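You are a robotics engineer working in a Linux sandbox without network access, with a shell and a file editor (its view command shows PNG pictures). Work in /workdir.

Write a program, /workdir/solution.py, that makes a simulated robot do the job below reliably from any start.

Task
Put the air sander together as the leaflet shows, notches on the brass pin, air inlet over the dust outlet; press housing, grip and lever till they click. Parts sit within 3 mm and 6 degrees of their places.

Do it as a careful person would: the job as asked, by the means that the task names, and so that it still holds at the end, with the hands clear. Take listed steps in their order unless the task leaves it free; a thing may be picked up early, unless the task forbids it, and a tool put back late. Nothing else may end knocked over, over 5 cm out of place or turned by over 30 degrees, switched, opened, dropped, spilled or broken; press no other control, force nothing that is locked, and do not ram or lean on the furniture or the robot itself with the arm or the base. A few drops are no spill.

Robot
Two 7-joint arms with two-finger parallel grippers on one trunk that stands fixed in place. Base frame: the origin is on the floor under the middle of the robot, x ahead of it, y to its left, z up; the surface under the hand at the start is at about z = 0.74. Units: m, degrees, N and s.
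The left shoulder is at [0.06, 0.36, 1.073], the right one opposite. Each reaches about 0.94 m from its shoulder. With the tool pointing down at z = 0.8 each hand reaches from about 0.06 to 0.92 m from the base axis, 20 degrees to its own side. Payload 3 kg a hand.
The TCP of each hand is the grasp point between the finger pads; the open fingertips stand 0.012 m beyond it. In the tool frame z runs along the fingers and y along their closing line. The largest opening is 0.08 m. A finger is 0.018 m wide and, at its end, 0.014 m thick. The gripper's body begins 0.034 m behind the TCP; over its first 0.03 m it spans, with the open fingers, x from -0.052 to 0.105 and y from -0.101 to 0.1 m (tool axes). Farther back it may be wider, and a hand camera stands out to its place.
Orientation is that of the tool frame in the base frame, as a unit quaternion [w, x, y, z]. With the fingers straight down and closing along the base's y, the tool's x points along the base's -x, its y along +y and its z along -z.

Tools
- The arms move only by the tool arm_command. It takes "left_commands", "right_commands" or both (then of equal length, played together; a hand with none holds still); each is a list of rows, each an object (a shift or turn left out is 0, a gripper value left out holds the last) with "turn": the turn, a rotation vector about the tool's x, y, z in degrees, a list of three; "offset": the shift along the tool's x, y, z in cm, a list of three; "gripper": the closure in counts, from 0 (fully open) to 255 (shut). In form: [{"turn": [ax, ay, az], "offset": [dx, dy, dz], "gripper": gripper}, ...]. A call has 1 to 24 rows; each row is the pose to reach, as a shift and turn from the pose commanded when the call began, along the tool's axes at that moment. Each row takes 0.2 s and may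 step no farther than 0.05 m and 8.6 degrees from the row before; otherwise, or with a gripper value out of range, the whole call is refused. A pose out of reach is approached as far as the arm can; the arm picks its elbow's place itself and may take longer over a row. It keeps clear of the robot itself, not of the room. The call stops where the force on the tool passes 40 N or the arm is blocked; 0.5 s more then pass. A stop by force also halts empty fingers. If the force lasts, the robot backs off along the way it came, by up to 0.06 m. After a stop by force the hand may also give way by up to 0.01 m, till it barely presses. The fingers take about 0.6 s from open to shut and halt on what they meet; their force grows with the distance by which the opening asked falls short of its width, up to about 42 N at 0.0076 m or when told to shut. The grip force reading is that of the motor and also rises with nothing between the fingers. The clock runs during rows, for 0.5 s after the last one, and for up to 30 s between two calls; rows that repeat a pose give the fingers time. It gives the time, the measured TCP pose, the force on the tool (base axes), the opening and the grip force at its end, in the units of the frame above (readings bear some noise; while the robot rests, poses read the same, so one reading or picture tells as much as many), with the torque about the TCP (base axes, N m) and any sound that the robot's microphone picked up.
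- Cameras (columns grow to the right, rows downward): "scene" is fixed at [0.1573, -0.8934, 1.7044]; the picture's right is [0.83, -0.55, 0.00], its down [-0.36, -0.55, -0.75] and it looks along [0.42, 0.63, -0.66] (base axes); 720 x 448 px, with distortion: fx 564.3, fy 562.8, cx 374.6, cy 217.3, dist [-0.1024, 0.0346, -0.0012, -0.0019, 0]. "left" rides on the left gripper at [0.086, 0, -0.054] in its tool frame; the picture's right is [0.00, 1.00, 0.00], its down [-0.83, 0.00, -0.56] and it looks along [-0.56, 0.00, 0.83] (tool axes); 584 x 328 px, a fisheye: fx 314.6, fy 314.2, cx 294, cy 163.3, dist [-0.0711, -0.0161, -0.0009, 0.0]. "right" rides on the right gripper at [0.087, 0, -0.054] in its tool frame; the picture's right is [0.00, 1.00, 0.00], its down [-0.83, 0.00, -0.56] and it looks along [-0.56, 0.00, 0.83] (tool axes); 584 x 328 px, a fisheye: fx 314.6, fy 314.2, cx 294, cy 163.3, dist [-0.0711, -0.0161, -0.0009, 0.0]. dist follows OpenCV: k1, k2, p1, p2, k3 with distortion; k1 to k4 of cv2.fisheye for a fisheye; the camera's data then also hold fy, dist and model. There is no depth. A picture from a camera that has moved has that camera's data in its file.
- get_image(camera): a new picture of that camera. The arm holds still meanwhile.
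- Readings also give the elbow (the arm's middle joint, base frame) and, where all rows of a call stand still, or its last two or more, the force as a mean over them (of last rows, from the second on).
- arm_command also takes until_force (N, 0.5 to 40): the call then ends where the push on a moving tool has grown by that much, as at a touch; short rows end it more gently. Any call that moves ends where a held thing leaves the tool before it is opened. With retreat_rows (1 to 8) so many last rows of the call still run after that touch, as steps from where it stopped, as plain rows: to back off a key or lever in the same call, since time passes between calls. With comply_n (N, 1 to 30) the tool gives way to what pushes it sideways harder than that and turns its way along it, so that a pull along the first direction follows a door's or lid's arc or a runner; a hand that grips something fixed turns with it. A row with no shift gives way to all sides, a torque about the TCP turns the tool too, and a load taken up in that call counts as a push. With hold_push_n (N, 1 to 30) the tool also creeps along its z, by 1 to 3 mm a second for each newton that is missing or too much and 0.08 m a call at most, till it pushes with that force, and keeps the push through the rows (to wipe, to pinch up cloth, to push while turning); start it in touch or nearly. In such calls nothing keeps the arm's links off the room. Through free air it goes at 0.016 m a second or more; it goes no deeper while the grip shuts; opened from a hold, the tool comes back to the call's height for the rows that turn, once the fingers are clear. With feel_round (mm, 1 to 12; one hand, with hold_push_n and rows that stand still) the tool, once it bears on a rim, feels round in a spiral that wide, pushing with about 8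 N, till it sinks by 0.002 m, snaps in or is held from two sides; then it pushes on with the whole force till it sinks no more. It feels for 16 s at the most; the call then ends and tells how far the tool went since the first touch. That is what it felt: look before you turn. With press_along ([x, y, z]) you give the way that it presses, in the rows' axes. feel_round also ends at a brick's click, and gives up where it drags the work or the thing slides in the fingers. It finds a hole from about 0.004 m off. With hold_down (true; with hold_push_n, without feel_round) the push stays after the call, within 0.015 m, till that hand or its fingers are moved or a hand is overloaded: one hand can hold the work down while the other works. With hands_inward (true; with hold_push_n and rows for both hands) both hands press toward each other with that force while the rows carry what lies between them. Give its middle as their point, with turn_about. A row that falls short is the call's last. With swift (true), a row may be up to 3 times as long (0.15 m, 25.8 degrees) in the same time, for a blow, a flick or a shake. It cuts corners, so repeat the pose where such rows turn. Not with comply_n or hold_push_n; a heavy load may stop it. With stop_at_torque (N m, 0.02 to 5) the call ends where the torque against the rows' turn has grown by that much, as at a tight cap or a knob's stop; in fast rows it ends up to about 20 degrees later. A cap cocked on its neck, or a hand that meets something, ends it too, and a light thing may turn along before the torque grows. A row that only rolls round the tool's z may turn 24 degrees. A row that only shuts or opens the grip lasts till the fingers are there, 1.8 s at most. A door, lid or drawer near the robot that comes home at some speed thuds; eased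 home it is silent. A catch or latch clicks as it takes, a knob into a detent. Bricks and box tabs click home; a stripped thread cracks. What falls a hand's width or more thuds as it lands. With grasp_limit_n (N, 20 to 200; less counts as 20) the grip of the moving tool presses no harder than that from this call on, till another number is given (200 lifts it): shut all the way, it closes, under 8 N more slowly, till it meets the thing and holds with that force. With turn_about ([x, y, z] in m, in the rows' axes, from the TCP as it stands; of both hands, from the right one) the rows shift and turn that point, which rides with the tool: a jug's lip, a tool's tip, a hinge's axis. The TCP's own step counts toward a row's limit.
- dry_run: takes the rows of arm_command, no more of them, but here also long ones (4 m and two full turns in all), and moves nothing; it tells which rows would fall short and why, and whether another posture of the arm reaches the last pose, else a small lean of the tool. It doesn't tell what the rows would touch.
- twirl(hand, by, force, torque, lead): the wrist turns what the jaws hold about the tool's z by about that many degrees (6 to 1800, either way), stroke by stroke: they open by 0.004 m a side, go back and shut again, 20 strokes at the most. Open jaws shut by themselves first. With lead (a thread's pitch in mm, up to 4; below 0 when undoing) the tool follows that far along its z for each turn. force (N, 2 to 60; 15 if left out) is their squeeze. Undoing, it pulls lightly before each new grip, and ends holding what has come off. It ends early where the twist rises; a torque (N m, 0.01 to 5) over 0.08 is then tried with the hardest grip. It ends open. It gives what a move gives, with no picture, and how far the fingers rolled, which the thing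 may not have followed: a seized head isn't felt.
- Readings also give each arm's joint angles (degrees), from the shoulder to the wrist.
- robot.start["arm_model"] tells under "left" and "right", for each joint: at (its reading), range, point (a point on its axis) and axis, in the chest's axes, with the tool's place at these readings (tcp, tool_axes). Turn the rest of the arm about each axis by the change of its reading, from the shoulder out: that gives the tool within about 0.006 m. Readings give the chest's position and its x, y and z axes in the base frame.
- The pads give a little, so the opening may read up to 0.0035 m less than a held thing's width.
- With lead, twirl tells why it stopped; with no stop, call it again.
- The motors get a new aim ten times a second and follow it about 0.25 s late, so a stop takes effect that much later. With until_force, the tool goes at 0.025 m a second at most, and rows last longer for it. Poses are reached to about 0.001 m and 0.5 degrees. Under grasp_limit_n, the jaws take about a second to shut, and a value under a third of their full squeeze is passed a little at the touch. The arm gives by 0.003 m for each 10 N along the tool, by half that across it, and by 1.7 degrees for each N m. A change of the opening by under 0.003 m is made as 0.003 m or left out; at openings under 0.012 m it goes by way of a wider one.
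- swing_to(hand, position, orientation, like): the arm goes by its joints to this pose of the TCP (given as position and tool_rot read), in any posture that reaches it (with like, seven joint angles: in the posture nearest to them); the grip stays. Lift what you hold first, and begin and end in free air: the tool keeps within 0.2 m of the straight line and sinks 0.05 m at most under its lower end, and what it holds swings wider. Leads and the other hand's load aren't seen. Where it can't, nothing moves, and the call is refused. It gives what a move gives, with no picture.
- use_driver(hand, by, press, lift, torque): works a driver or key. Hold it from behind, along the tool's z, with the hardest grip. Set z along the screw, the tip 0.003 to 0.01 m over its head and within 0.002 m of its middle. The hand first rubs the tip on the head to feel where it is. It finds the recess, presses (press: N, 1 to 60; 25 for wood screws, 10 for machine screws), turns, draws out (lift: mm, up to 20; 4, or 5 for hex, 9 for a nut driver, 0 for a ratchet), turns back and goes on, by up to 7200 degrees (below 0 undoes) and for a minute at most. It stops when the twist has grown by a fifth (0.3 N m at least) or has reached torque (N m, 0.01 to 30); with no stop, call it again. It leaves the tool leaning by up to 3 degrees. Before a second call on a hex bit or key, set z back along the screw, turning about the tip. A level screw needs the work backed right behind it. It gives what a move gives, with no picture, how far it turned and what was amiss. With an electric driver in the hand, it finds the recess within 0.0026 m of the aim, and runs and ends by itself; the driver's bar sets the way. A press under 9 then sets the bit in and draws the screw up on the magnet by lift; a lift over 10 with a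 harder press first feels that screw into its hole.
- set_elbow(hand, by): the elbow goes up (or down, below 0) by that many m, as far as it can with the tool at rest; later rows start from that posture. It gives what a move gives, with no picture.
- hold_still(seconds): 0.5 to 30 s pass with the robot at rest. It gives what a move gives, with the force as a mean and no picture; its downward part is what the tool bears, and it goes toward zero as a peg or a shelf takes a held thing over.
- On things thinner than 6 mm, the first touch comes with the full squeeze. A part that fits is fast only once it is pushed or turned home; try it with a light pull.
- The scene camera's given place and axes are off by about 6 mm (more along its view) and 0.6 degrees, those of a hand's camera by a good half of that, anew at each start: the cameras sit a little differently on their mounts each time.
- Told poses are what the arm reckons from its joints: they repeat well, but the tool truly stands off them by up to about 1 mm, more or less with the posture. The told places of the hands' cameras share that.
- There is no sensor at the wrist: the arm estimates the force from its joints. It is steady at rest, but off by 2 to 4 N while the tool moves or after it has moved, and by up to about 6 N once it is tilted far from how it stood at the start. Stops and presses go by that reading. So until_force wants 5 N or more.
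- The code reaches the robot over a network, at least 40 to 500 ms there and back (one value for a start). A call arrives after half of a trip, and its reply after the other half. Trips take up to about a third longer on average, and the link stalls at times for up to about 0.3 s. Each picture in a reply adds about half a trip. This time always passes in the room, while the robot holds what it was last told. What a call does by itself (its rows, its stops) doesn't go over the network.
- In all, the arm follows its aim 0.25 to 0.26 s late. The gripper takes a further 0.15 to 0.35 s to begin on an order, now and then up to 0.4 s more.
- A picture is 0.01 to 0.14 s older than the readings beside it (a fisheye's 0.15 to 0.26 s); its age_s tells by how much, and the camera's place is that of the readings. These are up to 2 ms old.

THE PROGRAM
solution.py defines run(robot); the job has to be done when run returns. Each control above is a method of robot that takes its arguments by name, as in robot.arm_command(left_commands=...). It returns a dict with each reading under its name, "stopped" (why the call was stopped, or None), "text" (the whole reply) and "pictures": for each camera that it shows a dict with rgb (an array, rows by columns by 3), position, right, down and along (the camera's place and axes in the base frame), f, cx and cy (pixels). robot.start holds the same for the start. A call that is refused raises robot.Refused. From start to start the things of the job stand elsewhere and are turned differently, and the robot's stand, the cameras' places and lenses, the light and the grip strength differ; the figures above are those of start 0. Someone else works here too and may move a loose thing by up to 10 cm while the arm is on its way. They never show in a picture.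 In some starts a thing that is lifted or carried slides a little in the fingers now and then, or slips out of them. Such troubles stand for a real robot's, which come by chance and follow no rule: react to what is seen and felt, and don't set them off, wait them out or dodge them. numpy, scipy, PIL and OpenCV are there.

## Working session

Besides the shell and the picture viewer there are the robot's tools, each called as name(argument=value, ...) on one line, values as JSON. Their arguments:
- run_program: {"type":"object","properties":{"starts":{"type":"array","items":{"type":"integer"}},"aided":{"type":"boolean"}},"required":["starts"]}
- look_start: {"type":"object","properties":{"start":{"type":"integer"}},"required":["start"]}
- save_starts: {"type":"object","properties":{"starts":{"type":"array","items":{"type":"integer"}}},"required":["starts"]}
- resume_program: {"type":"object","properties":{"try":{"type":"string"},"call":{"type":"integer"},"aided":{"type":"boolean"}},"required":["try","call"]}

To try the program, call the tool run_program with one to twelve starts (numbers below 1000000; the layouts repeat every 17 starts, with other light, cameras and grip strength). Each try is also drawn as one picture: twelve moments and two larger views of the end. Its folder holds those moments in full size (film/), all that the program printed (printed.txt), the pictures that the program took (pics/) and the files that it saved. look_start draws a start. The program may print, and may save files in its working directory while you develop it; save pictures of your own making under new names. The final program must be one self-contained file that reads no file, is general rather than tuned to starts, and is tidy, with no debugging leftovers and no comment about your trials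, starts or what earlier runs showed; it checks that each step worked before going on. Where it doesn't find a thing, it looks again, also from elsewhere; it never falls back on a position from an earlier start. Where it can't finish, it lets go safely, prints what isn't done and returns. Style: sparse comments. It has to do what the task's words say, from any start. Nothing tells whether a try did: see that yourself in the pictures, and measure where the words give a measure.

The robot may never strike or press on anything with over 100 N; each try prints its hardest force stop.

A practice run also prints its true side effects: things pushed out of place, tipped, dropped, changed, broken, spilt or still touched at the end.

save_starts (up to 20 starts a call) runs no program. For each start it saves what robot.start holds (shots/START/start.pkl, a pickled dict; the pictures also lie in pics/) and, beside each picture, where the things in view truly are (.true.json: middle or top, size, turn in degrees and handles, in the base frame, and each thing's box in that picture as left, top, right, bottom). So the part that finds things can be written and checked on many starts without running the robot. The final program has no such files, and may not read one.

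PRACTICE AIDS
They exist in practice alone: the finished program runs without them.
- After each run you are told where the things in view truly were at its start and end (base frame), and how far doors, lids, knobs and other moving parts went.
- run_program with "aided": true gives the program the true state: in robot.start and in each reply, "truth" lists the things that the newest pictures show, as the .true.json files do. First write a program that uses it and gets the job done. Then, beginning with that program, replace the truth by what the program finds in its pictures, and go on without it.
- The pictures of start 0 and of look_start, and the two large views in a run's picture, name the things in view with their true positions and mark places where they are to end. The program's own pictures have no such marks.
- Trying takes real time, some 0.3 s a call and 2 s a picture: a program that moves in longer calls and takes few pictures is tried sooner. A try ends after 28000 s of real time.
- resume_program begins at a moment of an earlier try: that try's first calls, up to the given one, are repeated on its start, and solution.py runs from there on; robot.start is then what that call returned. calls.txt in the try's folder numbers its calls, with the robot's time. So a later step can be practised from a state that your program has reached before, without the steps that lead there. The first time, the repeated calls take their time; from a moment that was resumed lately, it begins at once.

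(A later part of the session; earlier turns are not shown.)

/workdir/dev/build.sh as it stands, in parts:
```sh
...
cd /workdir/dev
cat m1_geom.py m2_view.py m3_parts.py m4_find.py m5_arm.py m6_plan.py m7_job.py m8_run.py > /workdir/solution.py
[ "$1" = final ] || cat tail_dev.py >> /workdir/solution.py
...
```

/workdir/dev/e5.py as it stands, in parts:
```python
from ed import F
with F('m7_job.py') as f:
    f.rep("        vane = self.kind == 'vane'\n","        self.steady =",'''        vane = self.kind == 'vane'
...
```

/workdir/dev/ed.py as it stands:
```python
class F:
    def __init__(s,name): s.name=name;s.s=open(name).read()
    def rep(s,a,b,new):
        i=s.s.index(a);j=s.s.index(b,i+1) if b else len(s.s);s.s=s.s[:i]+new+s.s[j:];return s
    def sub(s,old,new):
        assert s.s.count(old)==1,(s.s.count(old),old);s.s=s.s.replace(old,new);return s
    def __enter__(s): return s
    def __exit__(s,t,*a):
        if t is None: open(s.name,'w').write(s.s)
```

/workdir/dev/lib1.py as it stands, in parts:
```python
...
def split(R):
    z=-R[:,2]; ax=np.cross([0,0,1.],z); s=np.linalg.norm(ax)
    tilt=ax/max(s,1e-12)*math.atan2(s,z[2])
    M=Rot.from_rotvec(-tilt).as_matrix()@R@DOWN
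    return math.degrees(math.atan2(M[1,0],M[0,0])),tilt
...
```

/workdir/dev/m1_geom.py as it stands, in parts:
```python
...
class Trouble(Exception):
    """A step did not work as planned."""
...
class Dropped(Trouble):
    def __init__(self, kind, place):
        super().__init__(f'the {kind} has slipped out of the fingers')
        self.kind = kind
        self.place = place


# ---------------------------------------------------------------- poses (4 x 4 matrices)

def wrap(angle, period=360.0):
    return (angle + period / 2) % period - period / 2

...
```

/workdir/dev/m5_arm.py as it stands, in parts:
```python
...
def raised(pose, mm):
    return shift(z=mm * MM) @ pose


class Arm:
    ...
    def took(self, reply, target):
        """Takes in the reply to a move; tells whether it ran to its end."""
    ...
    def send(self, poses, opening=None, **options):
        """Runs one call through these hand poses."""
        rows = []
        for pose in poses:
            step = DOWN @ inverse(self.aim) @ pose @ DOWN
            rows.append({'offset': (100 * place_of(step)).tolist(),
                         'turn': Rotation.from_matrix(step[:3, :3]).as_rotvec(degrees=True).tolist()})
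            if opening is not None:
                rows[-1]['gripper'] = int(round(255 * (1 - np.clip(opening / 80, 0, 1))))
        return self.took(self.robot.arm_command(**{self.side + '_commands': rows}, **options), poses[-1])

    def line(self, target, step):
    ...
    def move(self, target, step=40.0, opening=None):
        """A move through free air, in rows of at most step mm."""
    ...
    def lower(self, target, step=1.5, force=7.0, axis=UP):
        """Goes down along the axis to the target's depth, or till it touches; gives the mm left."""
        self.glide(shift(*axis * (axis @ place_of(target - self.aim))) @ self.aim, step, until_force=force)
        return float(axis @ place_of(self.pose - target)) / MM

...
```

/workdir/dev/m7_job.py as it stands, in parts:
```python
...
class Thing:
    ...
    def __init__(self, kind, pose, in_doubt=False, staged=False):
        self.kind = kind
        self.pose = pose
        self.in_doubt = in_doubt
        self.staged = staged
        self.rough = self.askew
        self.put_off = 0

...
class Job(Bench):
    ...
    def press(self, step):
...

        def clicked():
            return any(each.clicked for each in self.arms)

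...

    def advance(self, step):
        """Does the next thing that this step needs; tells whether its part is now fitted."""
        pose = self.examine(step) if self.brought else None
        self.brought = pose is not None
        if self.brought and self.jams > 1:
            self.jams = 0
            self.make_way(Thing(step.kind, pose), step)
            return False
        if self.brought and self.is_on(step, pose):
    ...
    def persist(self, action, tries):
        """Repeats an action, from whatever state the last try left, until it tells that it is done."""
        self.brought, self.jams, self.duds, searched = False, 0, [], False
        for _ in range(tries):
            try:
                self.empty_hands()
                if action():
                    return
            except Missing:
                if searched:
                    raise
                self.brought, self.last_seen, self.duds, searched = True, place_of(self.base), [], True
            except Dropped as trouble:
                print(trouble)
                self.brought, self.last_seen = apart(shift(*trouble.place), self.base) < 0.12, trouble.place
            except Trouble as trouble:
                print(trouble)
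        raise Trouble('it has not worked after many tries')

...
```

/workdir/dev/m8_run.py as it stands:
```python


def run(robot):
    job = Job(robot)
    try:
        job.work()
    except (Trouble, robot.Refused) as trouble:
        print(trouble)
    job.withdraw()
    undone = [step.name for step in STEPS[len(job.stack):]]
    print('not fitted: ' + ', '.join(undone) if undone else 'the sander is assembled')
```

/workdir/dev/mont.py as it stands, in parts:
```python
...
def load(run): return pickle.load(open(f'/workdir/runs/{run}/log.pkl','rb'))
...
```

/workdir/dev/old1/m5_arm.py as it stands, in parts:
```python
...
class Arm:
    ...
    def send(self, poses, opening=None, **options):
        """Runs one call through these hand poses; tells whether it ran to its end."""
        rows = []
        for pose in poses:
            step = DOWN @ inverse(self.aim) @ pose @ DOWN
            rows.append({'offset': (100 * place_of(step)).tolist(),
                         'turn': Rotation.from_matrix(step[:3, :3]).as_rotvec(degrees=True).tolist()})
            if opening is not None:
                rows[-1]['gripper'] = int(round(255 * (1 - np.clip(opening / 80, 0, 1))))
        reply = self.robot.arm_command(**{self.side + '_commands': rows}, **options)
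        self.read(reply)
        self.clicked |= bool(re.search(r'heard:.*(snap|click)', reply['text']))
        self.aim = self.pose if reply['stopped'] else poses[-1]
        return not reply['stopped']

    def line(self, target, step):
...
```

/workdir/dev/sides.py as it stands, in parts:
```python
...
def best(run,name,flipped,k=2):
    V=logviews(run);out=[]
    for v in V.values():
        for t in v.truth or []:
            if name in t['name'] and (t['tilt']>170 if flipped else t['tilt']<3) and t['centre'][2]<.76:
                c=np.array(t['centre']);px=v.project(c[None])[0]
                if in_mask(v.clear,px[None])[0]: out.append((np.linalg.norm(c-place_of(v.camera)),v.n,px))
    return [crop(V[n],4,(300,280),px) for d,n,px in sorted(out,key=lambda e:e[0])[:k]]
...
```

```bash
cd /workdir/dev; python3 - <<'EOF'
import pickle,numpy as np
def rows(run,name,a,b):
    L=pickle.load(open(f'../runs/{run}/log.pkl','rb'))
    for l in L:
        if l['kind']=='pic' and a<=l['n']<=b:
            print(run,l['n'],np.round(np.array(l['state'][l['cam']+'_position'])*1e3,1),[(t['name'][-5:],t['centre'],t['yaw'],t['tilt']) for t in l['truth'] if any(n in t['name'] for n in name) and 'centre' in t and t['centre'][2]>0.77])
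        elif l['kind']=='arm_command' and a<=l['n']<=b and 'until_force' in l['args']:
            s='left' if 'left_commands' in l['args'] else 'right';r=l['reply'];print('   ',l['n'],np.round(np.array(r[s+'_position'])*1e3,1),r[s+'_force'],r[s+'_ft_torque'],r[s+'_opening'])
rows('026_start66',('plate','base'),97,107)
EOF
python3 pics.py 2 2 026_start66:97,104; cat > vn.py <<'EOF'
import pickle,sys,numpy as np
run=sys.argv[1];L=pickle.load(open(f'../runs/{run}/log.pkl','rb'));last=None
for l in L:
    if l['kind']!='pic' or not l['truth'] or len(l['stack'])<7: continue
    T=l['truth'];b=[t for t in T if t['name']=='sander base']
    if not b: continue
    b=b[0];yaw=np.radians(b['yaw']);R=np.array([[np.cos(yaw),-np.sin(yaw)],[np.sin(yaw),np.cos(yaw)]]);axis=np.array(b['centre'][:2])-R@[0.0117,0]
    s=[]
    for t in T:
        if t['name']=='rotor vane' and np.linalg.norm(np.array(t['centre'][:2])-axis)<.03 and t['centre'][2]<.83:
            d=(np.array(t['centre'][:2])-axis)@R*1e3;a=np.degrees(np.arctan2(d[1],d[0]));k=round(a/72);s.append((k,round(np.hypot(*d)),round(t['centre'][2]*1e3-740),round((t['yaw']-b['yaw']-72*k+90)%180-90),t['tilt']))
    s=sorted(s)
    if s and s!=last: print(run,l['n'],len(l['stack']),s)
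    last=s or last
EOF
for r in 026_start63 026_start74 024_start51; do python3 vn.py $r | tail -3; done
```

```text
026_start66 97 [698.4  15.7 898.2] [(' base', [0.698, 0.005, 0.788], -93.0, 0), ('plate', [0.698, 0.016, 0.887], -93.0, 0)]
    100 [699.1  14.  843.7] [-1.2, -3.6, 1.9] [-0.12, 0.01, 0.09] 0.0464
026_start66 104 [697.8  15.6 898.4] [(' base', [0.698, 0.005, 0.789], -92.0, 0), ('plate', [0.697, 0.019, 0.887], -93.0, 9)]
    107 [699.   13.9 843.4] [-0.1, -3.9, 2.6] [-0.19, 0.18, 0.09] 0.0464
026_start63 384 10 [(-2, 14, 63, 1, 0), (-1, 15, 63, 1, 0), (0, 12, 63, 0, 0), (1, 13, 63, 1, 0), (2, 13, 63, 1, 0)]
026_start63 437 11 [(-2, 14, 63, 1, 0), (-1, 15, 63, 1, 0), (1, 13, 63, 1, 0), (2, 13, 63, 1, 0)]
026_start63 471 12 [(-2, 14, 63, 1, 0), (-1, 15, 63, 1, 0), (1, 13, 63, 1, 0), (2, 12, 63, 1, 0)]
026_start74 450 7 [(-2, 13, 63, 0, 0), (-1, 12, 63, 0, 0), (0, 13, 63, 0, 0), (1, 15, 63, 2, 0)]
026_start74 454 8 [(-2, 13, 63, 0, 0), (-1, 12, 63, 0, 0), (0, 13, 63, 0, 0), (1, 15, 63, 2, 0), (2, 13, 63, 0, 0)]
026_start74 526 9 [(-2, 12, 63, 0, 0), (-1, 12, 63, 0, 0), (0, 13, 63, 0, 0), (1, 15, 63, 2, 0), (2, 13, 63, 0, 0)]
024_start51 479 8 [(-2, 13, 63, 7, 0)]
024_start51 534 10 [(-2, 13, 63, 6, 0)]
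024_start51 565 11 [(-2, 12, 63, 6, 0)]
```

View /workdir/dev/a.png

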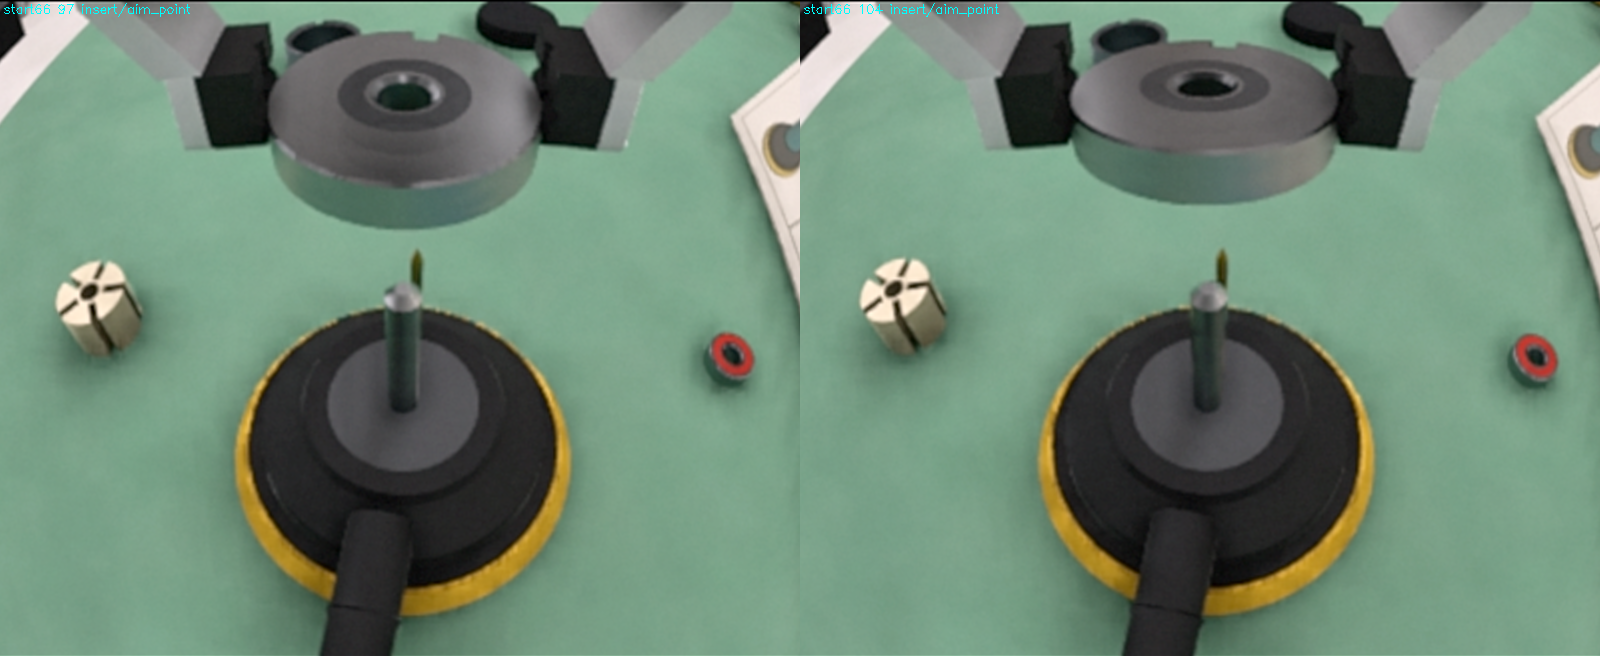

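```bash
cd /workdir/dev; cat > vs.py <<'EOF'
import pickle,sys,numpy as np
run=sys.argv[1];L=pickle.load(open(f'../runs/{run}/log.pkl','rb'));best={}
for l in L:
    if l['kind']!='pic' or not l['truth'] or len(l['stack'])<3: continue
    T=l['truth'];r=[t for t in T if t['name']=='slotted rotor'];b=[t for t in T if t['name']=='sander base']
    if not r or not b: continue
    yaw=np.radians(b[0]['yaw']);R=np.array([[np.cos(yaw),-np.sin(yaw)],[np.sin(yaw),np.cos(yaw)]]);axis=(np.array(b[0]['centre'][:2])-R@[0.0117,0]+r[0]['centre'][:2])/2
    for t in T:
        if t['name']=='rotor vane' and np.linalg.norm(np.array(t['centre'][:2])-axis)<.03 and t['centre'][2]<.805:
            d=(np.array(t['centre'][:2])-axis)@R*1e3;k=round(np.degrees(np.arctan2(d[1],d[0]))/72);best[k]=(np.hypot(*d),(t['yaw']-b[0]['yaw']-72*k+90)%180-90)
print(run,*[f'{best[k][0]:.1f} {best[k][1]:.0f}' if k in best else 'nan nan' for k in (0,1,-1,2,-2)])
EOF
for r in ../runs/026_* ../runs/024_* ../runs/023_*; do python3 vs.py $(basename $r); done > vs.txt; python3 -c "
import numpy as np
a=np.array([[float(x) for x in l.split()[1:]] for l in open('vs.txt')])
np.set_printoptions(precision=1,suppress=True,linewidth=200)
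for k in range(5): print(k,np.nanmean(a[:,2*k]).round(2),np.sort(a[:,2*k])[[0,1,2,-5,-4,-3,-2,-1]],'yaw',np.sort(np.abs(a[:,2*k+1]))[-5:])
"; ls /workdir/start0/pics /workdir/shots/0/pics; python3 -c "
import json,glob
for f in glob.glob('/workdir/shots/0/pics/*scene*.true.json')[:1]:
    d=json.load(open(f));print(type(d),str(d)[:600]);print({k for t in (d if isinstance(d,list) else d.get('things',[])) for k in t})"
```

```text
0 12.7 [11.9 11.9 11.9 13.4 13.5 13.9 14.  14. ] yaw [1. 1. 1. 1. 2.]
1 13.14 [11.6 11.7 12.  14.  14.4 14.5 14.7 15. ] yaw [2. 2. 2. 3. 3.]
2 12.68 [11.3 11.4 11.7 13.5 13.6 14.4 14.4 14.9] yaw [1. 2. 2. 2. 5.]
3 12.68 [11.4 11.8 11.9 13.3 13.5 13.5 13.6 14.2] yaw [2. 2. 2. 3. 4.]
4 12.49 [11.6 11.7 11.8 13.1 13.3 13.5 13.9  nan] yaw [ 2.  2.  3.  6. nan]
/workdir/shots/0/pics:
000_left.json
000_left.png
000_left.true.json
000_right.json
000_right.png
000_right.true.json
000_scene.json
000_scene.png
000_scene.true.json

/workdir/start0/pics:
000_left.json
000_left.png
000_right.json
000_right.png
000_scene.json
000_scene.png
<class 'dict'> {'time_s': 0.0, 'things': [{'name': 'sander base', 'centre': [0.656, -0.051, 0.788], 'size': [0.148, 0.125, 0.097], 'yaw': -99.0, 'tilt': 0, 'foot_top_z': [0.74, 0.837], 'box': [331, 216, 382, 266]}, {'name': 'end plate', 'centre': [0.563, 0.099, 0.745], 'size': [0.048, 0.048, 0.01], 'yaw': -100.0, 'tilt': 0, 'foot_top_z': [0.74, 0.75], 'box': [287, 222, 305, 237]}, {'name': 'end plate', 'centre': [0.541, 0.342, 0.745], 'size': [0.048, 0.048, 0.01], 'yaw': 62.0, 'tilt': 0, 'foot_top_z': [0.74, 0.75], 'box': [241, 177, 258, 190]}, {'name': 'motor cylinder', 'centre': [0.654, 0.23, 0.753], 'size
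{'foot_top_z', 'centre', 'box', 'yaw', 'name', 'tilt', 'size'}
```

View /workdir/runs/026_start63/film.png

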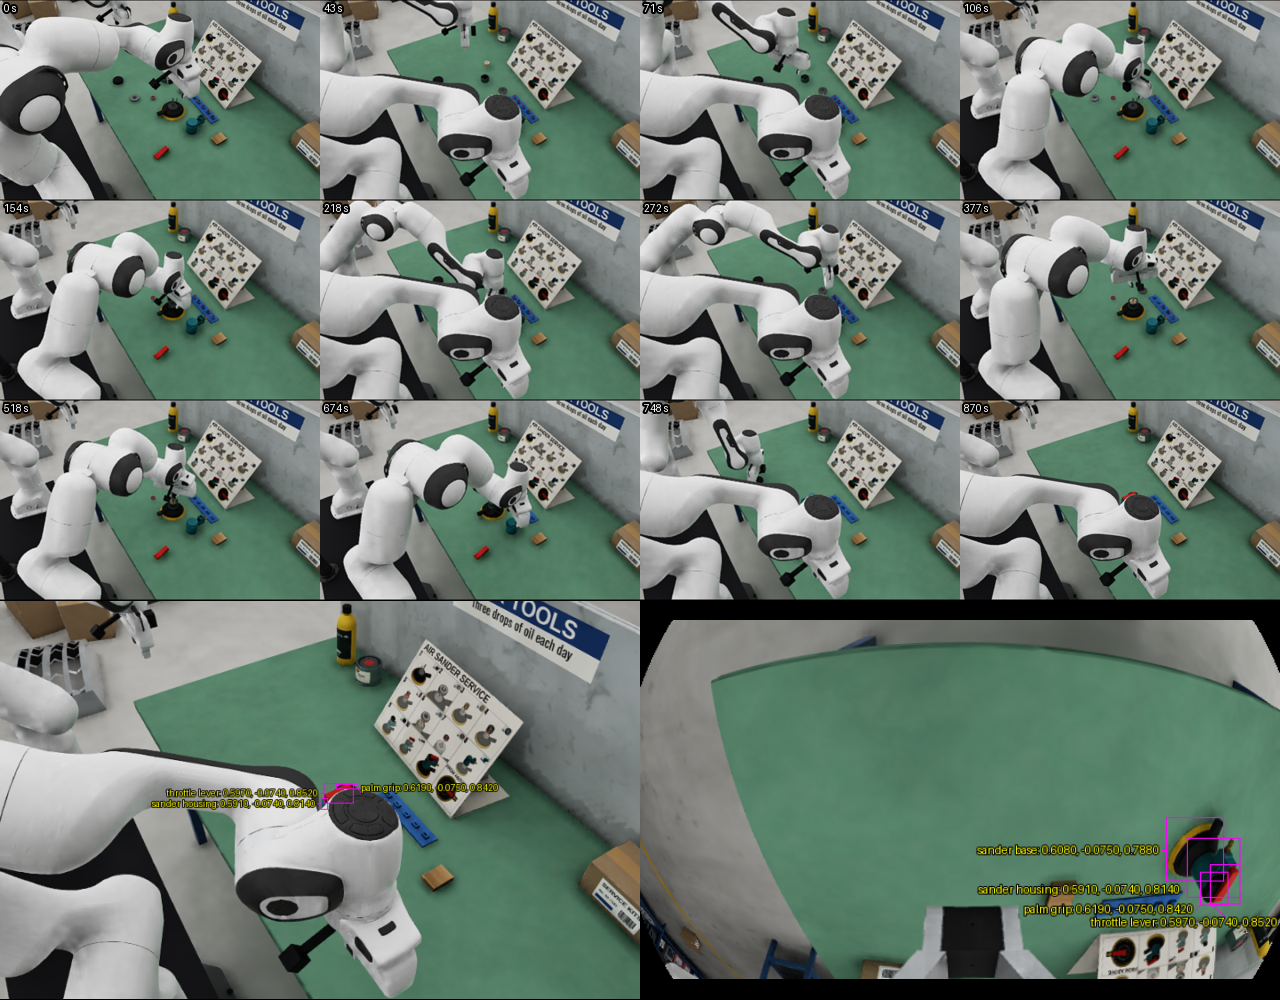

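```bash
cd /workdir/dev; cat > e6.py <<'EOF'
from ed import F
with F('m7_job.py') as f:
    f.rep("        def clicked():\n","    def advance(",'''        def home():
            return left < 0.8 if step.kind == 'bearing' else left < 1.5 and any(each.clicked for each in self.arms)

        left = arm.lower(raised(top, -4), 1.5, 6) - 4
        for force in (18, 28, 36):
            if left < step.proud + 2 and not (home() and (force > 18 or step.kind != 'bearing')):
                left = arm.lower(raised(top, -15), 1.0, force) - 15
        arm.move(raised(top, 45), 10)
        self.jams += left > 2.2 and step.kind != 'bearing'
        if left > 2.2 or not (step.kind == 'bearing' or any(each.clicked for each in self.arms)):
            raise Trouble(f'the {step.name} has not gone home')

''')
EOF
grep -h -A4 "> press bearing" ../runs/02[46]_*/trace.txt | grep "= lower" | awk '{print $(NF-2), $NF}' | awk '$1==6{a=a" "$2-4} $1==30{b=b" "$2-15} END{print a; print b}'; for k in housing "palm grip" lever; do echo $k; for r in ../runs/02[46]_*; do awk -v k="> press $k" 'index($0,k){p=1;next} p&&/snap|click/{printf "*"} p&&/= lower/{printf "%d:%.1f ", $(NF-2), $NF-($(NF-2)==6?4:15)} p&&/advance/{p=0;printf "| "}' $r/trace.txt; done; echo; done
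```

```text
 5.12 5.2 4.56 4.53 4.57 4.97 5.29 4.35 5.51 5.29 5.45 4.75 5.11 5.51 3.87 5.24 5.67 4.62 3.86 5.15 4.53 4.87 4.54 -0.16
 0.42 0.3 -0.54 0.43 0.17 -0.03 0.49 -0.35 0.51 0.49 1.35 -0.15 0.51 0.41 -1.03 0.34 0.67 -0.08 -0.04 0.25 0.03 0.07 -0.46 -0.26
housing
6:1.8 18:1.9 *28:0.7 | 6:1.7 18:1.7 *28:0.4 | 6:0.8 18:0.7 *28:-0.3 | 6:7.0 18:1.3 *28:0.4 | 6:1.1 18:1.1 *28:-0.2 | 6:1.7 18:1.7 *28:0.3 | 6:1.2 18:1.2 *28:-0.2 | 6:1.2 18:1.1 *28:-0.2 | 6:1.9 18:1.8 *28:0.7 | 6:2.5 *18:1.4 | 6:1.7 18:1.9 *28:0.8 | 6:1.5 18:1.2 *28:-0.1 | 6:2.0 18:1.9 *28:0.8 | 6:2.0 18:2.0 *28:0.6 | 6:0.5 *18:-0.6 | 6:1.6 18:1.7 *28:0.4 | 6:1.9 18:1.9 *28:1.1 | 6:1.0 18:1.0 *28:0.1 | 6:1.3 18:1.2 *28:0.3 | 6:1.5 18:1.4 *28:0.4 | 6:1.4 18:1.4 *28:0.2 | 6:1.4 18:1.4 *28:0.4 | 6:2.3 18:2.3 *28:0.8 | 
palm grip
6:2.6 18:2.6 *28:1.2 | 6:2.3 18:2.3 *28:1.1 | 6:2.0 18:2.0 *28:0.7 | 6:2.2 18:2.1 *28:0.8 | 6:1.7 18:1.6 *28:0.5 | 6:2.1 18:2.1 *28:0.8 | 6:2.3 18:2.3 *28:1.2 | 6:1.5 18:1.6 *28:0.4 | 6:2.4 18:2.3 *28:1.3 | 6:3.1 18:3.0 *28:1.7 36:1.9 | 6:2.5 18:2.4 *28:1.4 | 6:1.9 18:1.9 *28:1.0 | 6:2.4 18:2.4 *28:1.2 | 6:2.4 18:2.3 *28:1.2 | 6:1.1 *18:0.4 | 6:2.2 18:2.2 *28:1.2 | 6:3.0 18:3.0 *28:1.7 36:1.5 | 6:2.0 18:2.0 *28:0.6 | 6:2.5 18:2.4 *28:1.3 | 6:2.2 18:2.2 *28:1.1 | 6:1.9 18:1.8 *28:0.8 | 6:2.1 18:2.1 *28:0.9 | 6:1.6 18:1.6 *28:0.3 | 
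lever
6:2.2 18:1.9 *28:0.3 | 6:1.5 18:1.3 *28:0.2 | 6:1.5 18:1.2 *28:0.2 | 6:1.4 *18:0.7 | 6:2.3 *18:1.2 | 6:2.0 18:2.0 *28:0.7 | 6:1.7 18:1.7 *28:0.2 | 6:1.2 18:1.4 *28:0.3 | 6:1.4 18:1.4 *28:0.0 | 6:3.2 *18:1.7 28:1.5 36:1.7 | 6:2.5 18:2.6 *28:1.3 | 6:2.0 *18:0.9 | 6:2.6 18:2.5 *28:1.1 | 6:2.2 18:2.2 *28:1.1 | 6:1.8 18:1.8 *28:0.3 | 6:2.4 *18:1.1 | 6:2.0 18:1.9 *28:0.8 | 6:2.1 *18:0.7 | 6:1.7 18:1.8 *28:0.5 | 6:1.5 *18:0.8 | 6:2.0 18:2.1 *28:0.7 | 6:2.0 *18:0.9 | 6:2.4 18:2.7 *28:1.4 | 
```

```bash
cd /workdir/dev; cat > e6.py <<'EOF'
from ed import F
with F('m7_job.py') as f:
    f.rep("        def clicked():\n","    def advance(",'''        def home():
            return left < 2.4 if step.kind == 'bearing' else left < 3.2 and any(each.clicked for each in self.arms)

        left = arm.lower(raised(top, -4), 1.5, 6) - 4
        for force in (26, 36) if step.kind == 'bearing' else (18, 28, 36):
            if left < step.proud + 2 and not home():
                left = arm.lower(raised(top, -15), 1.0, force) - 15
        arm.move(raised(top, 45), 10)
        if not home():
            self.jams += left > 2.4 and step.kind != 'bearing'
            raise Trouble(f'the {step.name} has not gone home')

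''')
    f.sub("""            except Trouble as trouble:
                print(trouble)
        raise Trouble('it has not worked after many tries')""","""            except SETBACKS as trouble:
                print(trouble)
        raise Trouble('it has not worked after many tries')""")
    f.sub("""                except Trouble as trouble:
                    print(trouble)""","""                except SETBACKS as trouble:
                    print(trouble)""")
with F('m1_geom.py') as f:
    f.sub("""        self.kind = kind
        self.place = place

""","""        self.place = place


# A picture that cannot be evaluated is a reason to try again, like any other trouble.
SETBACKS = (Trouble, ArithmeticError, ValueError, IndexError, cv2.error)

""")
with F('m5_arm.py') as f:
    f.sub("""        return self.took(self.robot.arm_command(**{self.side + '_commands': rows}, **options), poses[-1])
""","""        try:
            reply = self.robot.arm_command(**{self.side + '_commands': rows}, **options)
        except self.robot.Refused as refusal:
            raise Trouble(f'a move of the {self.side} arm was refused: {refusal}') from refusal
        return self.took(reply, poses[-1])
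""")
with F('m8_run.py') as f:
    f.sub("except (Trouble, robot.Refused) as trouble:","except Trouble as trouble:")
EOF
python3 e6.py; grep -n "trouble.kind\|\.kind$" m*.py chaos.py | head; ./build.sh; python3 -m pyflakes /workdir/solution.py 2>&1 | head
```

```text
m7_job.py:277:        kind = thing.kind
m7_job.py:513:        kind = thing.kind
2354 /workdir/solution.py
python3.13: No module named pyflakes
```

run_program(starts=[75,76,77,78,79,80,81,82,83,84,85,86], aided=true)

```text
start 75: the program ran to its end; ended at 1007 s after 588 calls; force stops 0; side effects: none; picture: runs/027_start75/film.png
truly, at the start (base frame, m): sander base middle [0.529, -0.007, 0.788], turned 4.0 degrees; end plate middle [0.542, 0.243, 0.745], turned 11.0 degrees; end plate middle [0.522, 0.114, 0.745], turned 76.0 degrees; motor cylinder middle [0.677, 0.107, 0.753], turned 123.0 degrees; slotted rotor middle [0.675, 0.266, 0.753], turned -123.0 degrees; rotor vane middle [0.793, -0.157, 0.759], turned -82.0 degrees; rotor vane middle [0.799, -0.197, 0.759], turned -82.0 degrees; rotor vane middle [0.804, -0.236, 0.759], turned -82.0 degrees; rotor vane middle [0.81, -0.276, 0.759], turned -82.0 degrees; rotor vane middle [0.816, -0.315, 0.759], turned -82.0 degrees; ball bearing middle [0.753, 0.138, 0.744], turned 29.0 degrees; sander housing middle [0.549, -0.181, 0.774], turned 152.0 degrees; palm grip middle [0.587, 0.392, 0.749], turned 93.0 degrees; throttle lever middle [0.673, 0.02, 0.746], turned -114.0 degrees; lever rest middle [0.7, -0.285, 0.747], turned -90.0 degrees; vane stand middle [0.804, -0.236, 0.747], turned -82.0 degrees
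truly, at the end (base frame, m): sander base middle [0.528, -0.009, 0.788], turned 4.0 degrees; sander housing middle [0.545, -0.008, 0.814], turned 4.0 degrees; palm grip middle [0.516, -0.009, 0.842], turned 99.0 degrees; throttle lever middle [0.538, -0.008, 0.852], turned 4.0 degrees
the cylinder has slipped out of the fingers
the plate is not where it was
the bearing has slipped out of the fingers
the sander is assembled
calls 588 clock 1006.8

start 76: the program ran to its end; ended at 965 s after 544 calls; force stops 0; side effects: none; picture: runs/027_start76/film.png
truly, at the start (base frame, m): sander base middle [0.63, 0.027, 0.788], turned -73.0 degrees; end plate middle [0.37, 0.348, 0.745], turned 38.0 degrees; end plate middle [0.441, 0.155, 0.745], turned -171.0 degrees; motor cylinder middle [0.496, 0.071, 0.753], turned 149.0 degrees; slotted rotor middle [0.581, -0.178, 0.753], turned -72.0 degrees; rotor vane middle [0.682, -0.108, 0.759], turned -90.0 degrees; rotor vane middle [0.682, -0.148, 0.759], turned -90.0 degrees; rotor vane middle [0.682, -0.188, 0.759], turned -90.0 degrees; rotor vane middle [0.683, -0.228, 0.759], turned -90.0 degrees; rotor vane middle [0.683, -0.268, 0.759], turned -90.0 degrees; ball bearing middle [0.584, 0.423, 0.744], turned 67.0 degrees; sander housing middle [0.412, 0.022, 0.774], turned 88.0 degrees; palm grip middle [0.571, 0.303, 0.749], turned -135.0 degrees; throttle lever middle [0.727, -0.386, 0.746], turned 20.0 degrees; lever rest middle [0.6, -0.285, 0.747], turned -90.0 degrees; vane stand middle [0.682, -0.188, 0.747], turned -90.0 degrees
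truly, at the end (base frame, m): sander base middle [0.631, 0.028, 0.788], turned -73.0 degrees; sander housing middle [0.636, 0.012, 0.814], turned -72.0 degrees; palm grip middle [0.628, 0.039, 0.842], turned -162.0 degrees; throttle lever middle [0.634, 0.018, 0.852], turned -73.0 degrees; lever rest middle [0.6, -0.285, 0.747], turned -90.0 degrees
the sander is assembled
calls 544 clock 965.3

start 77: the program ran to its end; ended at 884 s after 538 calls; force stops 0; side effects: none; picture: runs/027_start77/film.png
truly, at the start (base frame, m): sander base middle [0.531, -0.077, 0.788], turned -85.0 degrees; end plate middle [0.503, 0.184, 0.745], turned 126.0 degrees; end plate middle [0.411, 0.241, 0.745], turned 82.0 degrees; motor cylinder middle [0.691, -0.043, 0.753], turned -9.0 degrees; slotted rotor middle [0.669, 0.117, 0.753], turned 26.0 degrees; rotor vane middle [0.689, -0.188, 0.759], turned -88.0 degrees; rotor vane middle [0.69, -0.228, 0.759], turned -88.0 degrees; rotor vane middle [0.692, -0.268, 0.759], turned -88.0 degrees; rotor vane middle [0.693, -0.308, 0.759], turned -88.0 degrees; rotor vane middle [0.695, -0.348, 0.759], turned -88.0 degrees; ball bearing middle [0.576, 0.246, 0.744], turned -126.0 degrees; sander housing middle [0.572, -0.234, 0.774], turned 130.0 degrees; palm grip middle [0.583, 0.08, 0.749], turned 148.0 degrees; throttle lever middle [0.777, -0.31, 0.746], turned -13.0 degrees; lever rest middle [0.6, -0.335, 0.747], turned -90.0 degrees; vane stand middle [0.692, -0.268, 0.747], turned -88.0 degrees
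truly, at the end (base frame, m): sander base middle [0.532, -0.076, 0.788], turned -85.0 degrees; end plate middle [0.531, -0.064, 0.821], turned -84.0 degrees; end plate middle [0.531, -0.065, 0.785], turned -84.0 degrees; motor cylinder middle [0.531, -0.064, 0.803], turned -84.0 degrees; ball bearing middle [0.531, -0.065, 0.831], turned -165.0 degrees; sander housing middle [0.533, -0.093, 0.814], turned -85.0 degrees; palm grip middle [0.531, -0.065, 0.842], turned 154.0 degrees; throttle lever middle [0.533, -0.087, 0.852], turned -84.0 degrees; lever rest middle [0.6, -0.335, 0.747], turned -90.0 degrees
the sander is assembled
calls 538 clock 884.0

start 78: the program ran to its end; ended at 1274 s after 647 calls; force stops 0; side effects: none; picture: runs/027_start78/film.png
truly, at the start (base frame, m): sander base middle [0.474, 0.075, 0.788], turned -162.0 degrees; end plate middle [0.522, 0.235, 0.745], turned 128.0 degrees; end plate middle [0.634, 0.304, 0.745], turned 8.0 degrees; motor cylinder middle [0.72, 0.318, 0.753], turned -93.0 degrees; slotted rotor middle [0.395, 0.372, 0.753], turned 9.0 degrees; rotor vane middle [0.679, -0.028, 0.759], turned -85.0 degrees; rotor vane middle [0.683, -0.068, 0.759], turned -85.0 degrees; rotor vane middle [0.687, -0.108, 0.759], turned -85.0 degrees; rotor vane middle [0.69, -0.148, 0.759], turned -85.0 degrees; rotor vane middle [0.694, -0.188, 0.759], turned -85.0 degrees; ball bearing middle [0.675, 0.401, 0.744], turned -149.0 degrees; sander housing middle [0.682, 0.1, 0.774], turned -100.0 degrees; palm grip middle [0.549, 0.425, 0.749], turned 107.0 degrees; throttle lever middle [0.669, -0.279, 0.746], turned 80.0 degrees; lever rest middle [0.6, -0.235, 0.747], turned -90.0 degrees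; vane stand middle [0.687, -0.108, 0.747], turned -85.0 degrees
truly, at the end (base frame, m): sander base middle [0.475, 0.075, 0.788], turned -162.0 degrees; sander housing middle [0.459, 0.07, 0.814], turned -163.0 degrees; palm grip middle [0.486, 0.078, 0.842], turned 34.0 degrees; throttle lever middle [0.465, 0.072, 0.852], turned -162.0 degrees
the rotor has slipped out of the fingers
the rotor has slipped out of the fingers
the cylinder does not go on
the bearing has slipped out of the fingers
the sander is assembled
calls 647 clock 1273.8

start 79: the program ran to its end; ended at 1000 s after 531 calls; force stops 0; side effects: none; picture: runs/027_start79/film.png
truly, at the start (base frame, m): sander base middle [0.552, 0.018, 0.788], turned 27.0 degrees; end plate middle [0.818, 0.286, 0.745], turned 91.0 degrees; end plate middle [0.46, 0.153, 0.745], turned 172.0 degrees; motor cylinder middle [0.688, 0.259, 0.753], turned 97.0 degrees; slotted rotor middle [0.642, 0.155, 0.753], turned 120.0 degrees; rotor vane middle [0.774, -0.01, 0.759], turned -73.0 degrees; rotor vane middle [0.786, -0.049, 0.759], turned -73.0 degrees; rotor vane middle [0.797, -0.087, 0.759], turned -73.0 degrees; rotor vane middle [0.809, -0.125, 0.759], turned -73.0 degrees; rotor vane middle [0.821, -0.163, 0.759], turned -73.0 degrees; ball bearing middle [0.704, 0.166, 0.744], turned 154.0 degrees; sander housing middle [0.478, -0.123, 0.774], turned -172.0 degrees; palm grip middle [0.587, 0.407, 0.749], turned 143.0 degrees; throttle lever middle [0.871, -0.332, 0.746], turned 38.0 degrees; lever rest middle [0.7, -0.285, 0.747], turned -90.0 degrees; vane stand middle [0.797, -0.087, 0.747], turned -73.0 degrees
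truly, at the end (base frame, m): sander base middle [0.552, 0.018, 0.788], turned 27.0 degrees; sander housing middle [0.568, 0.025, 0.814], turned 26.0 degrees; palm grip middle [0.542, 0.013, 0.842], turned 79.0 degrees; throttle lever middle [0.562, 0.023, 0.852], turned 26.0 degrees
the sander is assembled
calls 531 clock 1000.2

start 80: the program ran to its end; ended at 942 s after 531 calls; force stops 0; side effects: none; picture: runs/027_start80/film.png
truly, at the start (base frame, m): sander base middle [0.607, -0.075, 0.788], turned 178.0 degrees; end plate middle [0.496, 0.106, 0.745], turned -156.0 degrees; end plate middle [0.744, 0.016, 0.745], turned 126.0 degrees; motor cylinder middle [0.71, 0.144, 0.753], turned 126.0 degrees; slotted rotor middle [0.789, 0.25, 0.753], turned -115.0 degrees; rotor vane middle [0.762, -0.063, 0.759], turned -92.0 degrees; rotor vane middle [0.761, -0.103, 0.759], turned -92.0 degrees; rotor vane middle [0.759, -0.143, 0.759], turned -92.0 degrees; rotor vane middle [0.758, -0.183, 0.759], turned -92.0 degrees; rotor vane middle [0.756, -0.223, 0.759], turned -92.0 degrees; ball bearing middle [0.58, 0.056, 0.744], turned 143.0 degrees; sander housing middle [0.658, -0.222, 0.774], turned -1.0 degrees; palm grip middle [0.479, 0.279, 0.749], turned 131.0 degrees; throttle lever middle [0.442, -0.257, 0.746], turned 8.0 degrees; lever rest middle [0.7, -0.335, 0.747], turned -90.0 degrees; vane stand middle [0.759, -0.143, 0.747], turned -92.0 degrees
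truly, at the end (base frame, m): sander base middle [0.608, -0.074, 0.788], turned 178.0 degrees; sander housing middle [0.591, -0.074, 0.814], turned 178.0 degrees; palm grip middle [0.62, -0.075, 0.842], turned 128.0 degrees; throttle lever middle [0.598, -0.074, 0.852], turned 178.0 degrees
the sander is assembled
calls 531 clock 941.9

start 81: the program ran to its end; ended at 841 s after 522 calls; force stops 0; side effects: none; picture: runs/027_start81/film.png
truly, at the start (base frame, m): sander base middle [0.581, -0.029, 0.788], turned -176.0 degrees; end plate middle [0.429, 0.094, 0.745], turned -142.0 degrees; end plate middle [0.411, -0.002, 0.745], turned 150.0 degrees; motor cylinder middle [0.628, 0.264, 0.753], turned -72.0 degrees; slotted rotor middle [0.595, -0.225, 0.753], turned 45.0 degrees; rotor vane middle [0.706, -0.143, 0.759], turned -99.0 degrees; rotor vane middle [0.699, -0.182, 0.759], turned -99.0 degrees; rotor vane middle [0.693, -0.222, 0.759], turned -99.0 degrees; rotor vane middle [0.687, -0.261, 0.759], turned -99.0 degrees; rotor vane middle [0.68, -0.301, 0.759], turned -99.0 degrees; ball bearing middle [0.416, 0.16, 0.744], turned -133.0 degrees; sander housing middle [0.419, -0.294, 0.774], turned 114.0 degrees; palm grip middle [0.468, 0.287, 0.749], turned 103.0 degrees; throttle lever middle [0.38, -0.161, 0.746], turned 97.0 degrees; vane stand middle [0.693, -0.222, 0.747], turned -99.0 degrees; lever rest middle [0.6, -0.335, 0.747], turned -90.0 degrees
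truly, at the end (base frame, m): sander base middle [0.582, -0.029, 0.788], turned -176.0 degrees; sander housing middle [0.565, -0.031, 0.814], turned -175.0 degrees; palm grip middle [0.594, -0.029, 0.842], turned 108.0 degrees; throttle lever middle [0.572, -0.031, 0.852], turned -176.0 degrees; lever rest middle [0.6, -0.335, 0.747], turned -90.0 degrees
the sander is assembled
calls 522 clock 841.2

start 82: the program ran to its end; ended at 1029 s after 604 calls; force stops 0; side effects: none; picture: runs/027_start82/film.png
truly, at the start (base frame, m): sander base middle [0.675, -0.044, 0.788], turned -103.0 degrees; end plate middle [0.646, 0.106, 0.745], turned 151.0 degrees; end plate middle [0.801, 0.011, 0.745], turned 36.0 degrees; motor cylinder middle [0.901, 0.27, 0.753], turned 105.0 degrees; slotted rotor middle [0.857, 0.092, 0.753], turned 51.0 degrees; rotor vane middle [0.825, -0.191, 0.759], turned -81.0 degrees; rotor vane middle [0.831, -0.231, 0.759], turned -81.0 degrees; rotor vane middle [0.837, -0.27, 0.759], turned -81.0 degrees; rotor vane middle [0.843, -0.31, 0.759], turned -81.0 degrees; rotor vane middle [0.85, -0.349, 0.759], turned -81.0 degrees; ball bearing middle [0.738, 0.071, 0.744], turned -4.0 degrees; sander housing middle [0.656, -0.23, 0.774], turned 57.0 degrees; palm grip middle [0.563, 0.151, 0.749], turned -178.0 degrees; throttle lever middle [0.641, -0.402, 0.746], turned 124.0 degrees; lever rest middle [0.75, -0.385, 0.747], turned -90.0 degrees; vane stand middle [0.837, -0.27, 0.747], turned -81.0 degrees
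truly, at the end (base frame, m): sander base middle [0.676, -0.044, 0.788], turned -103.0 degrees; end plate middle [0.678, -0.032, 0.785], turned -103.0 degrees; end plate middle [0.678, -0.032, 0.821], turned -103.0 degrees; motor cylinder middle [0.678, -0.032, 0.803], turned -103.0 degrees; ball bearing middle [0.678, -0.032, 0.831], turned -18.0 degrees; sander housing middle [0.672, -0.06, 0.814], turned -103.0 degrees; palm grip middle [0.678, -0.032, 0.842], turned 169.0 degrees; throttle lever middle [0.673, -0.054, 0.852], turned -103.0 degrees
the sander is assembled
calls 604 clock 1029.3

start 83: the program ran to its end; ended at 1028 s after 562 calls; force stops 0; side effects: none; picture: runs/027_start83/film.png
truly, at the start (base frame, m): sander base middle [0.698, 0.005, 0.788], turned -93.0 degrees; end plate middle [0.548, -0.018, 0.745], turned -145.0 degrees; end plate middle [0.723, 0.219, 0.745], turned 156.0 degrees; motor cylinder middle [0.618, 0.261, 0.753], turned -70.0 degrees; slotted rotor middle [0.56, 0.055, 0.753], turned 88.0 degrees; rotor vane middle [0.827, -0.112, 0.759], turned -85.0 degrees; rotor vane middle [0.83, -0.152, 0.759], turned -85.0 degrees; rotor vane middle [0.833, -0.192, 0.759], turned -85.0 degrees; rotor vane middle [0.837, -0.232, 0.759], turned -85.0 degrees; rotor vane middle [0.84, -0.272, 0.759], turned -85.0 degrees; ball bearing middle [0.836, 0.069, 0.744], turned -122.0 degrees; sander housing middle [0.609, -0.174, 0.774], turned 114.0 degrees; palm grip middle [0.739, 0.336, 0.749], turned 12.0 degrees; throttle lever middle [0.631, -0.331, 0.746], turned -12.0 degrees
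truly, at the end (base frame, m): sander base middle [0.698, 0.005, 0.788], turned -93.0 degrees; sander housing middle [0.697, -0.012, 0.814], turned -93.0 degrees; palm grip middle [0.699, 0.017, 0.842], turned 10.0 degrees; throttle lever middle [0.698, -0.005, 0.852], turned -93.0 degrees
the rotor is not where it was
the sander is assembled
calls 562 clock 1027.7

start 84: the program ran to its end; ended at 1364 s after 732 calls; force stops 0; side effects: none; picture: runs/027_start84/film.png
truly, at the start (base frame, m): sander base middle [0.612, -0.092, 0.788], turned -91.0 degrees; end plate middle [0.78, 0.055, 0.745], turned 110.0 degrees; end plate middle [0.659, 0.202, 0.745], turned -84.0 degrees; motor cylinder middle [0.494, -0.1, 0.753], turned 56.0 degrees; slotted rotor middle [0.728, -0.05, 0.753], turned -104.0 degrees; rotor vane middle [0.751, -0.188, 0.759], turned -87.0 degrees; rotor vane middle [0.753, -0.228, 0.759], turned -87.0 degrees; rotor vane middle [0.755, -0.268, 0.759], turned -87.0 degrees; rotor vane middle [0.758, -0.308, 0.759], turned -87.0 degrees; rotor vane middle [0.76, -0.348, 0.759], turned -87.0 degrees; ball bearing middle [0.762, 0.227, 0.744], turned 128.0 degrees; sander housing middle [0.491, -0.253, 0.774], turned 155.0 degrees; palm grip middle [0.689, 0.068, 0.749], turned -132.0 degrees; throttle lever middle [0.788, -0.091, 0.746], turned -78.0 degrees; lever rest middle [0.65, -0.335, 0.747], turned -90.0 degrees
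truly, at the end (base frame, m): sander base middle [0.612, -0.09, 0.788], turned -89.0 degrees; end plate middle [0.611, -0.078, 0.821], turned -89.0 degrees; end plate middle [0.612, -0.079, 0.785], turned -89.0 degrees; motor cylinder middle [0.611, -0.078, 0.803], turned -90.0 degrees; ball bearing middle [0.612, -0.079, 0.831], turned 81.0 degrees; sander housing middle [0.612, -0.107, 0.814], turned -89.0 degrees; palm grip middle [0.611, -0.079, 0.842], turned -131.0 degrees; throttle lever middle [0.612, -0.101, 0.852], turned -89.0 degrees
the lower end plate does not go on
the plate has slid in the fingers
the bearing is not where it was
the housing has slipped out of the fingers
the sander is assembled
calls 732 clock 1363.8

start 85: the program ran to its end; ended at 1574 s after 860 calls; force stops 0; side effects: none; picture: runs/027_start85/film.png
truly, at the start (base frame, m): sander base middle [0.656, -0.051, 0.788], turned -99.0 degrees; end plate middle [0.563, 0.099, 0.745], turned -100.0 degrees; end plate middle [0.541, 0.342, 0.745], turned 62.0 degrees; motor cylinder middle [0.654, 0.23, 0.753], turned -79.0 degrees; slotted rotor middle [0.746, 0.102, 0.753], turned -36.0 degrees; rotor vane middle [0.789, -0.114, 0.759], turned -89.0 degrees; rotor vane middle [0.79, -0.154, 0.759], turned -89.0 degrees; rotor vane middle [0.791, -0.194, 0.759], turned -89.0 degrees; rotor vane middle [0.792, -0.234, 0.759], turned -89.0 degrees; rotor vane middle [0.792, -0.274, 0.759], turned -89.0 degrees; ball bearing middle [0.737, 0.24, 0.744], turned 42.0 degrees; sander housing middle [0.502, -0.186, 0.774], turned 83.0 degrees; palm grip middle [0.802, 0.321, 0.749], turned 60.0 degrees; throttle lever middle [0.832, -0.37, 0.746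], turned 162.0 degrees; lever rest middle [0.7, -0.285, 0.747], turned -90.0 degrees
truly, at the end (base frame, m): sander base middle [0.656, -0.051, 0.788], turned -98.0 degrees; sander housing middle [0.654, -0.068, 0.814], turned -98.0 degrees; palm grip middle [0.658, -0.039, 0.842], turned 52.0 degrees; throttle lever middle [0.655, -0.061, 0.852], turned -98.0 degrees
the vane has slipped out of the fingers
the vane cannot be reached
the vane cannot be reached
the vane cannot be reached
the vane cannot be reached
the vane cannot be reached
the lever has slipped out of the fingers
the sander is assembled
calls 860 clock 1574.2

start 86: the program ran to its end; ended at 1074 s after 653 calls; force stops 0; side effects: none; picture: runs/027_start86/film.png
truly, at the start (base frame, m): sander base middle [0.404, 0.088, 0.788], turned 85.0 degrees; end plate middle [0.752, 0.329, 0.745], turned 152.0 degrees; end plate middle [0.583, 0.157, 0.745], turned -105.0 degrees; motor cylinder middle [0.482, 0.284, 0.753], turned 42.0 degrees; slotted rotor middle [0.726, 0.23, 0.753], turned -118.0 degrees; rotor vane middle [0.671, -0.011, 0.759], turned -85.0 degrees; rotor vane middle [0.674, -0.05, 0.759], turned -85.0 degrees; rotor vane middle [0.677, -0.09, 0.759], turned -85.0 degrees; rotor vane middle [0.681, -0.13, 0.759], turned -85.0 degrees; rotor vane middle [0.684, -0.17, 0.759], turned -85.0 degrees; ball bearing middle [0.408, 0.255, 0.744], turned -19.0 degrees; sander housing middle [0.424, -0.199, 0.774], turned -107.0 degrees; palm grip middle [0.61, 0.336, 0.749], turned 19.0 degrees; throttle lever middle [0.652, -0.332, 0.746], turned 0.0 degrees; lever rest middle [0.6, -0.235, 0.747], turned -90.0 degrees; vane stand middle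 [0.677, -0.09, 0.747], turned -85.0 degrees
truly, at the end (base frame, m): sander base middle [0.405, 0.088, 0.788], turned 85.0 degrees; sander housing middle [0.407, 0.104, 0.814], turned 84.0 degrees; palm grip middle [0.404, 0.076, 0.842], turned -31.0 degrees; throttle lever middle [0.406, 0.098, 0.852], turned 84.0 degrees
the lever has slipped out of the fingers
the lever has slipped out of the fingers
the sander is assembled
calls 653 clock 1074.0
```

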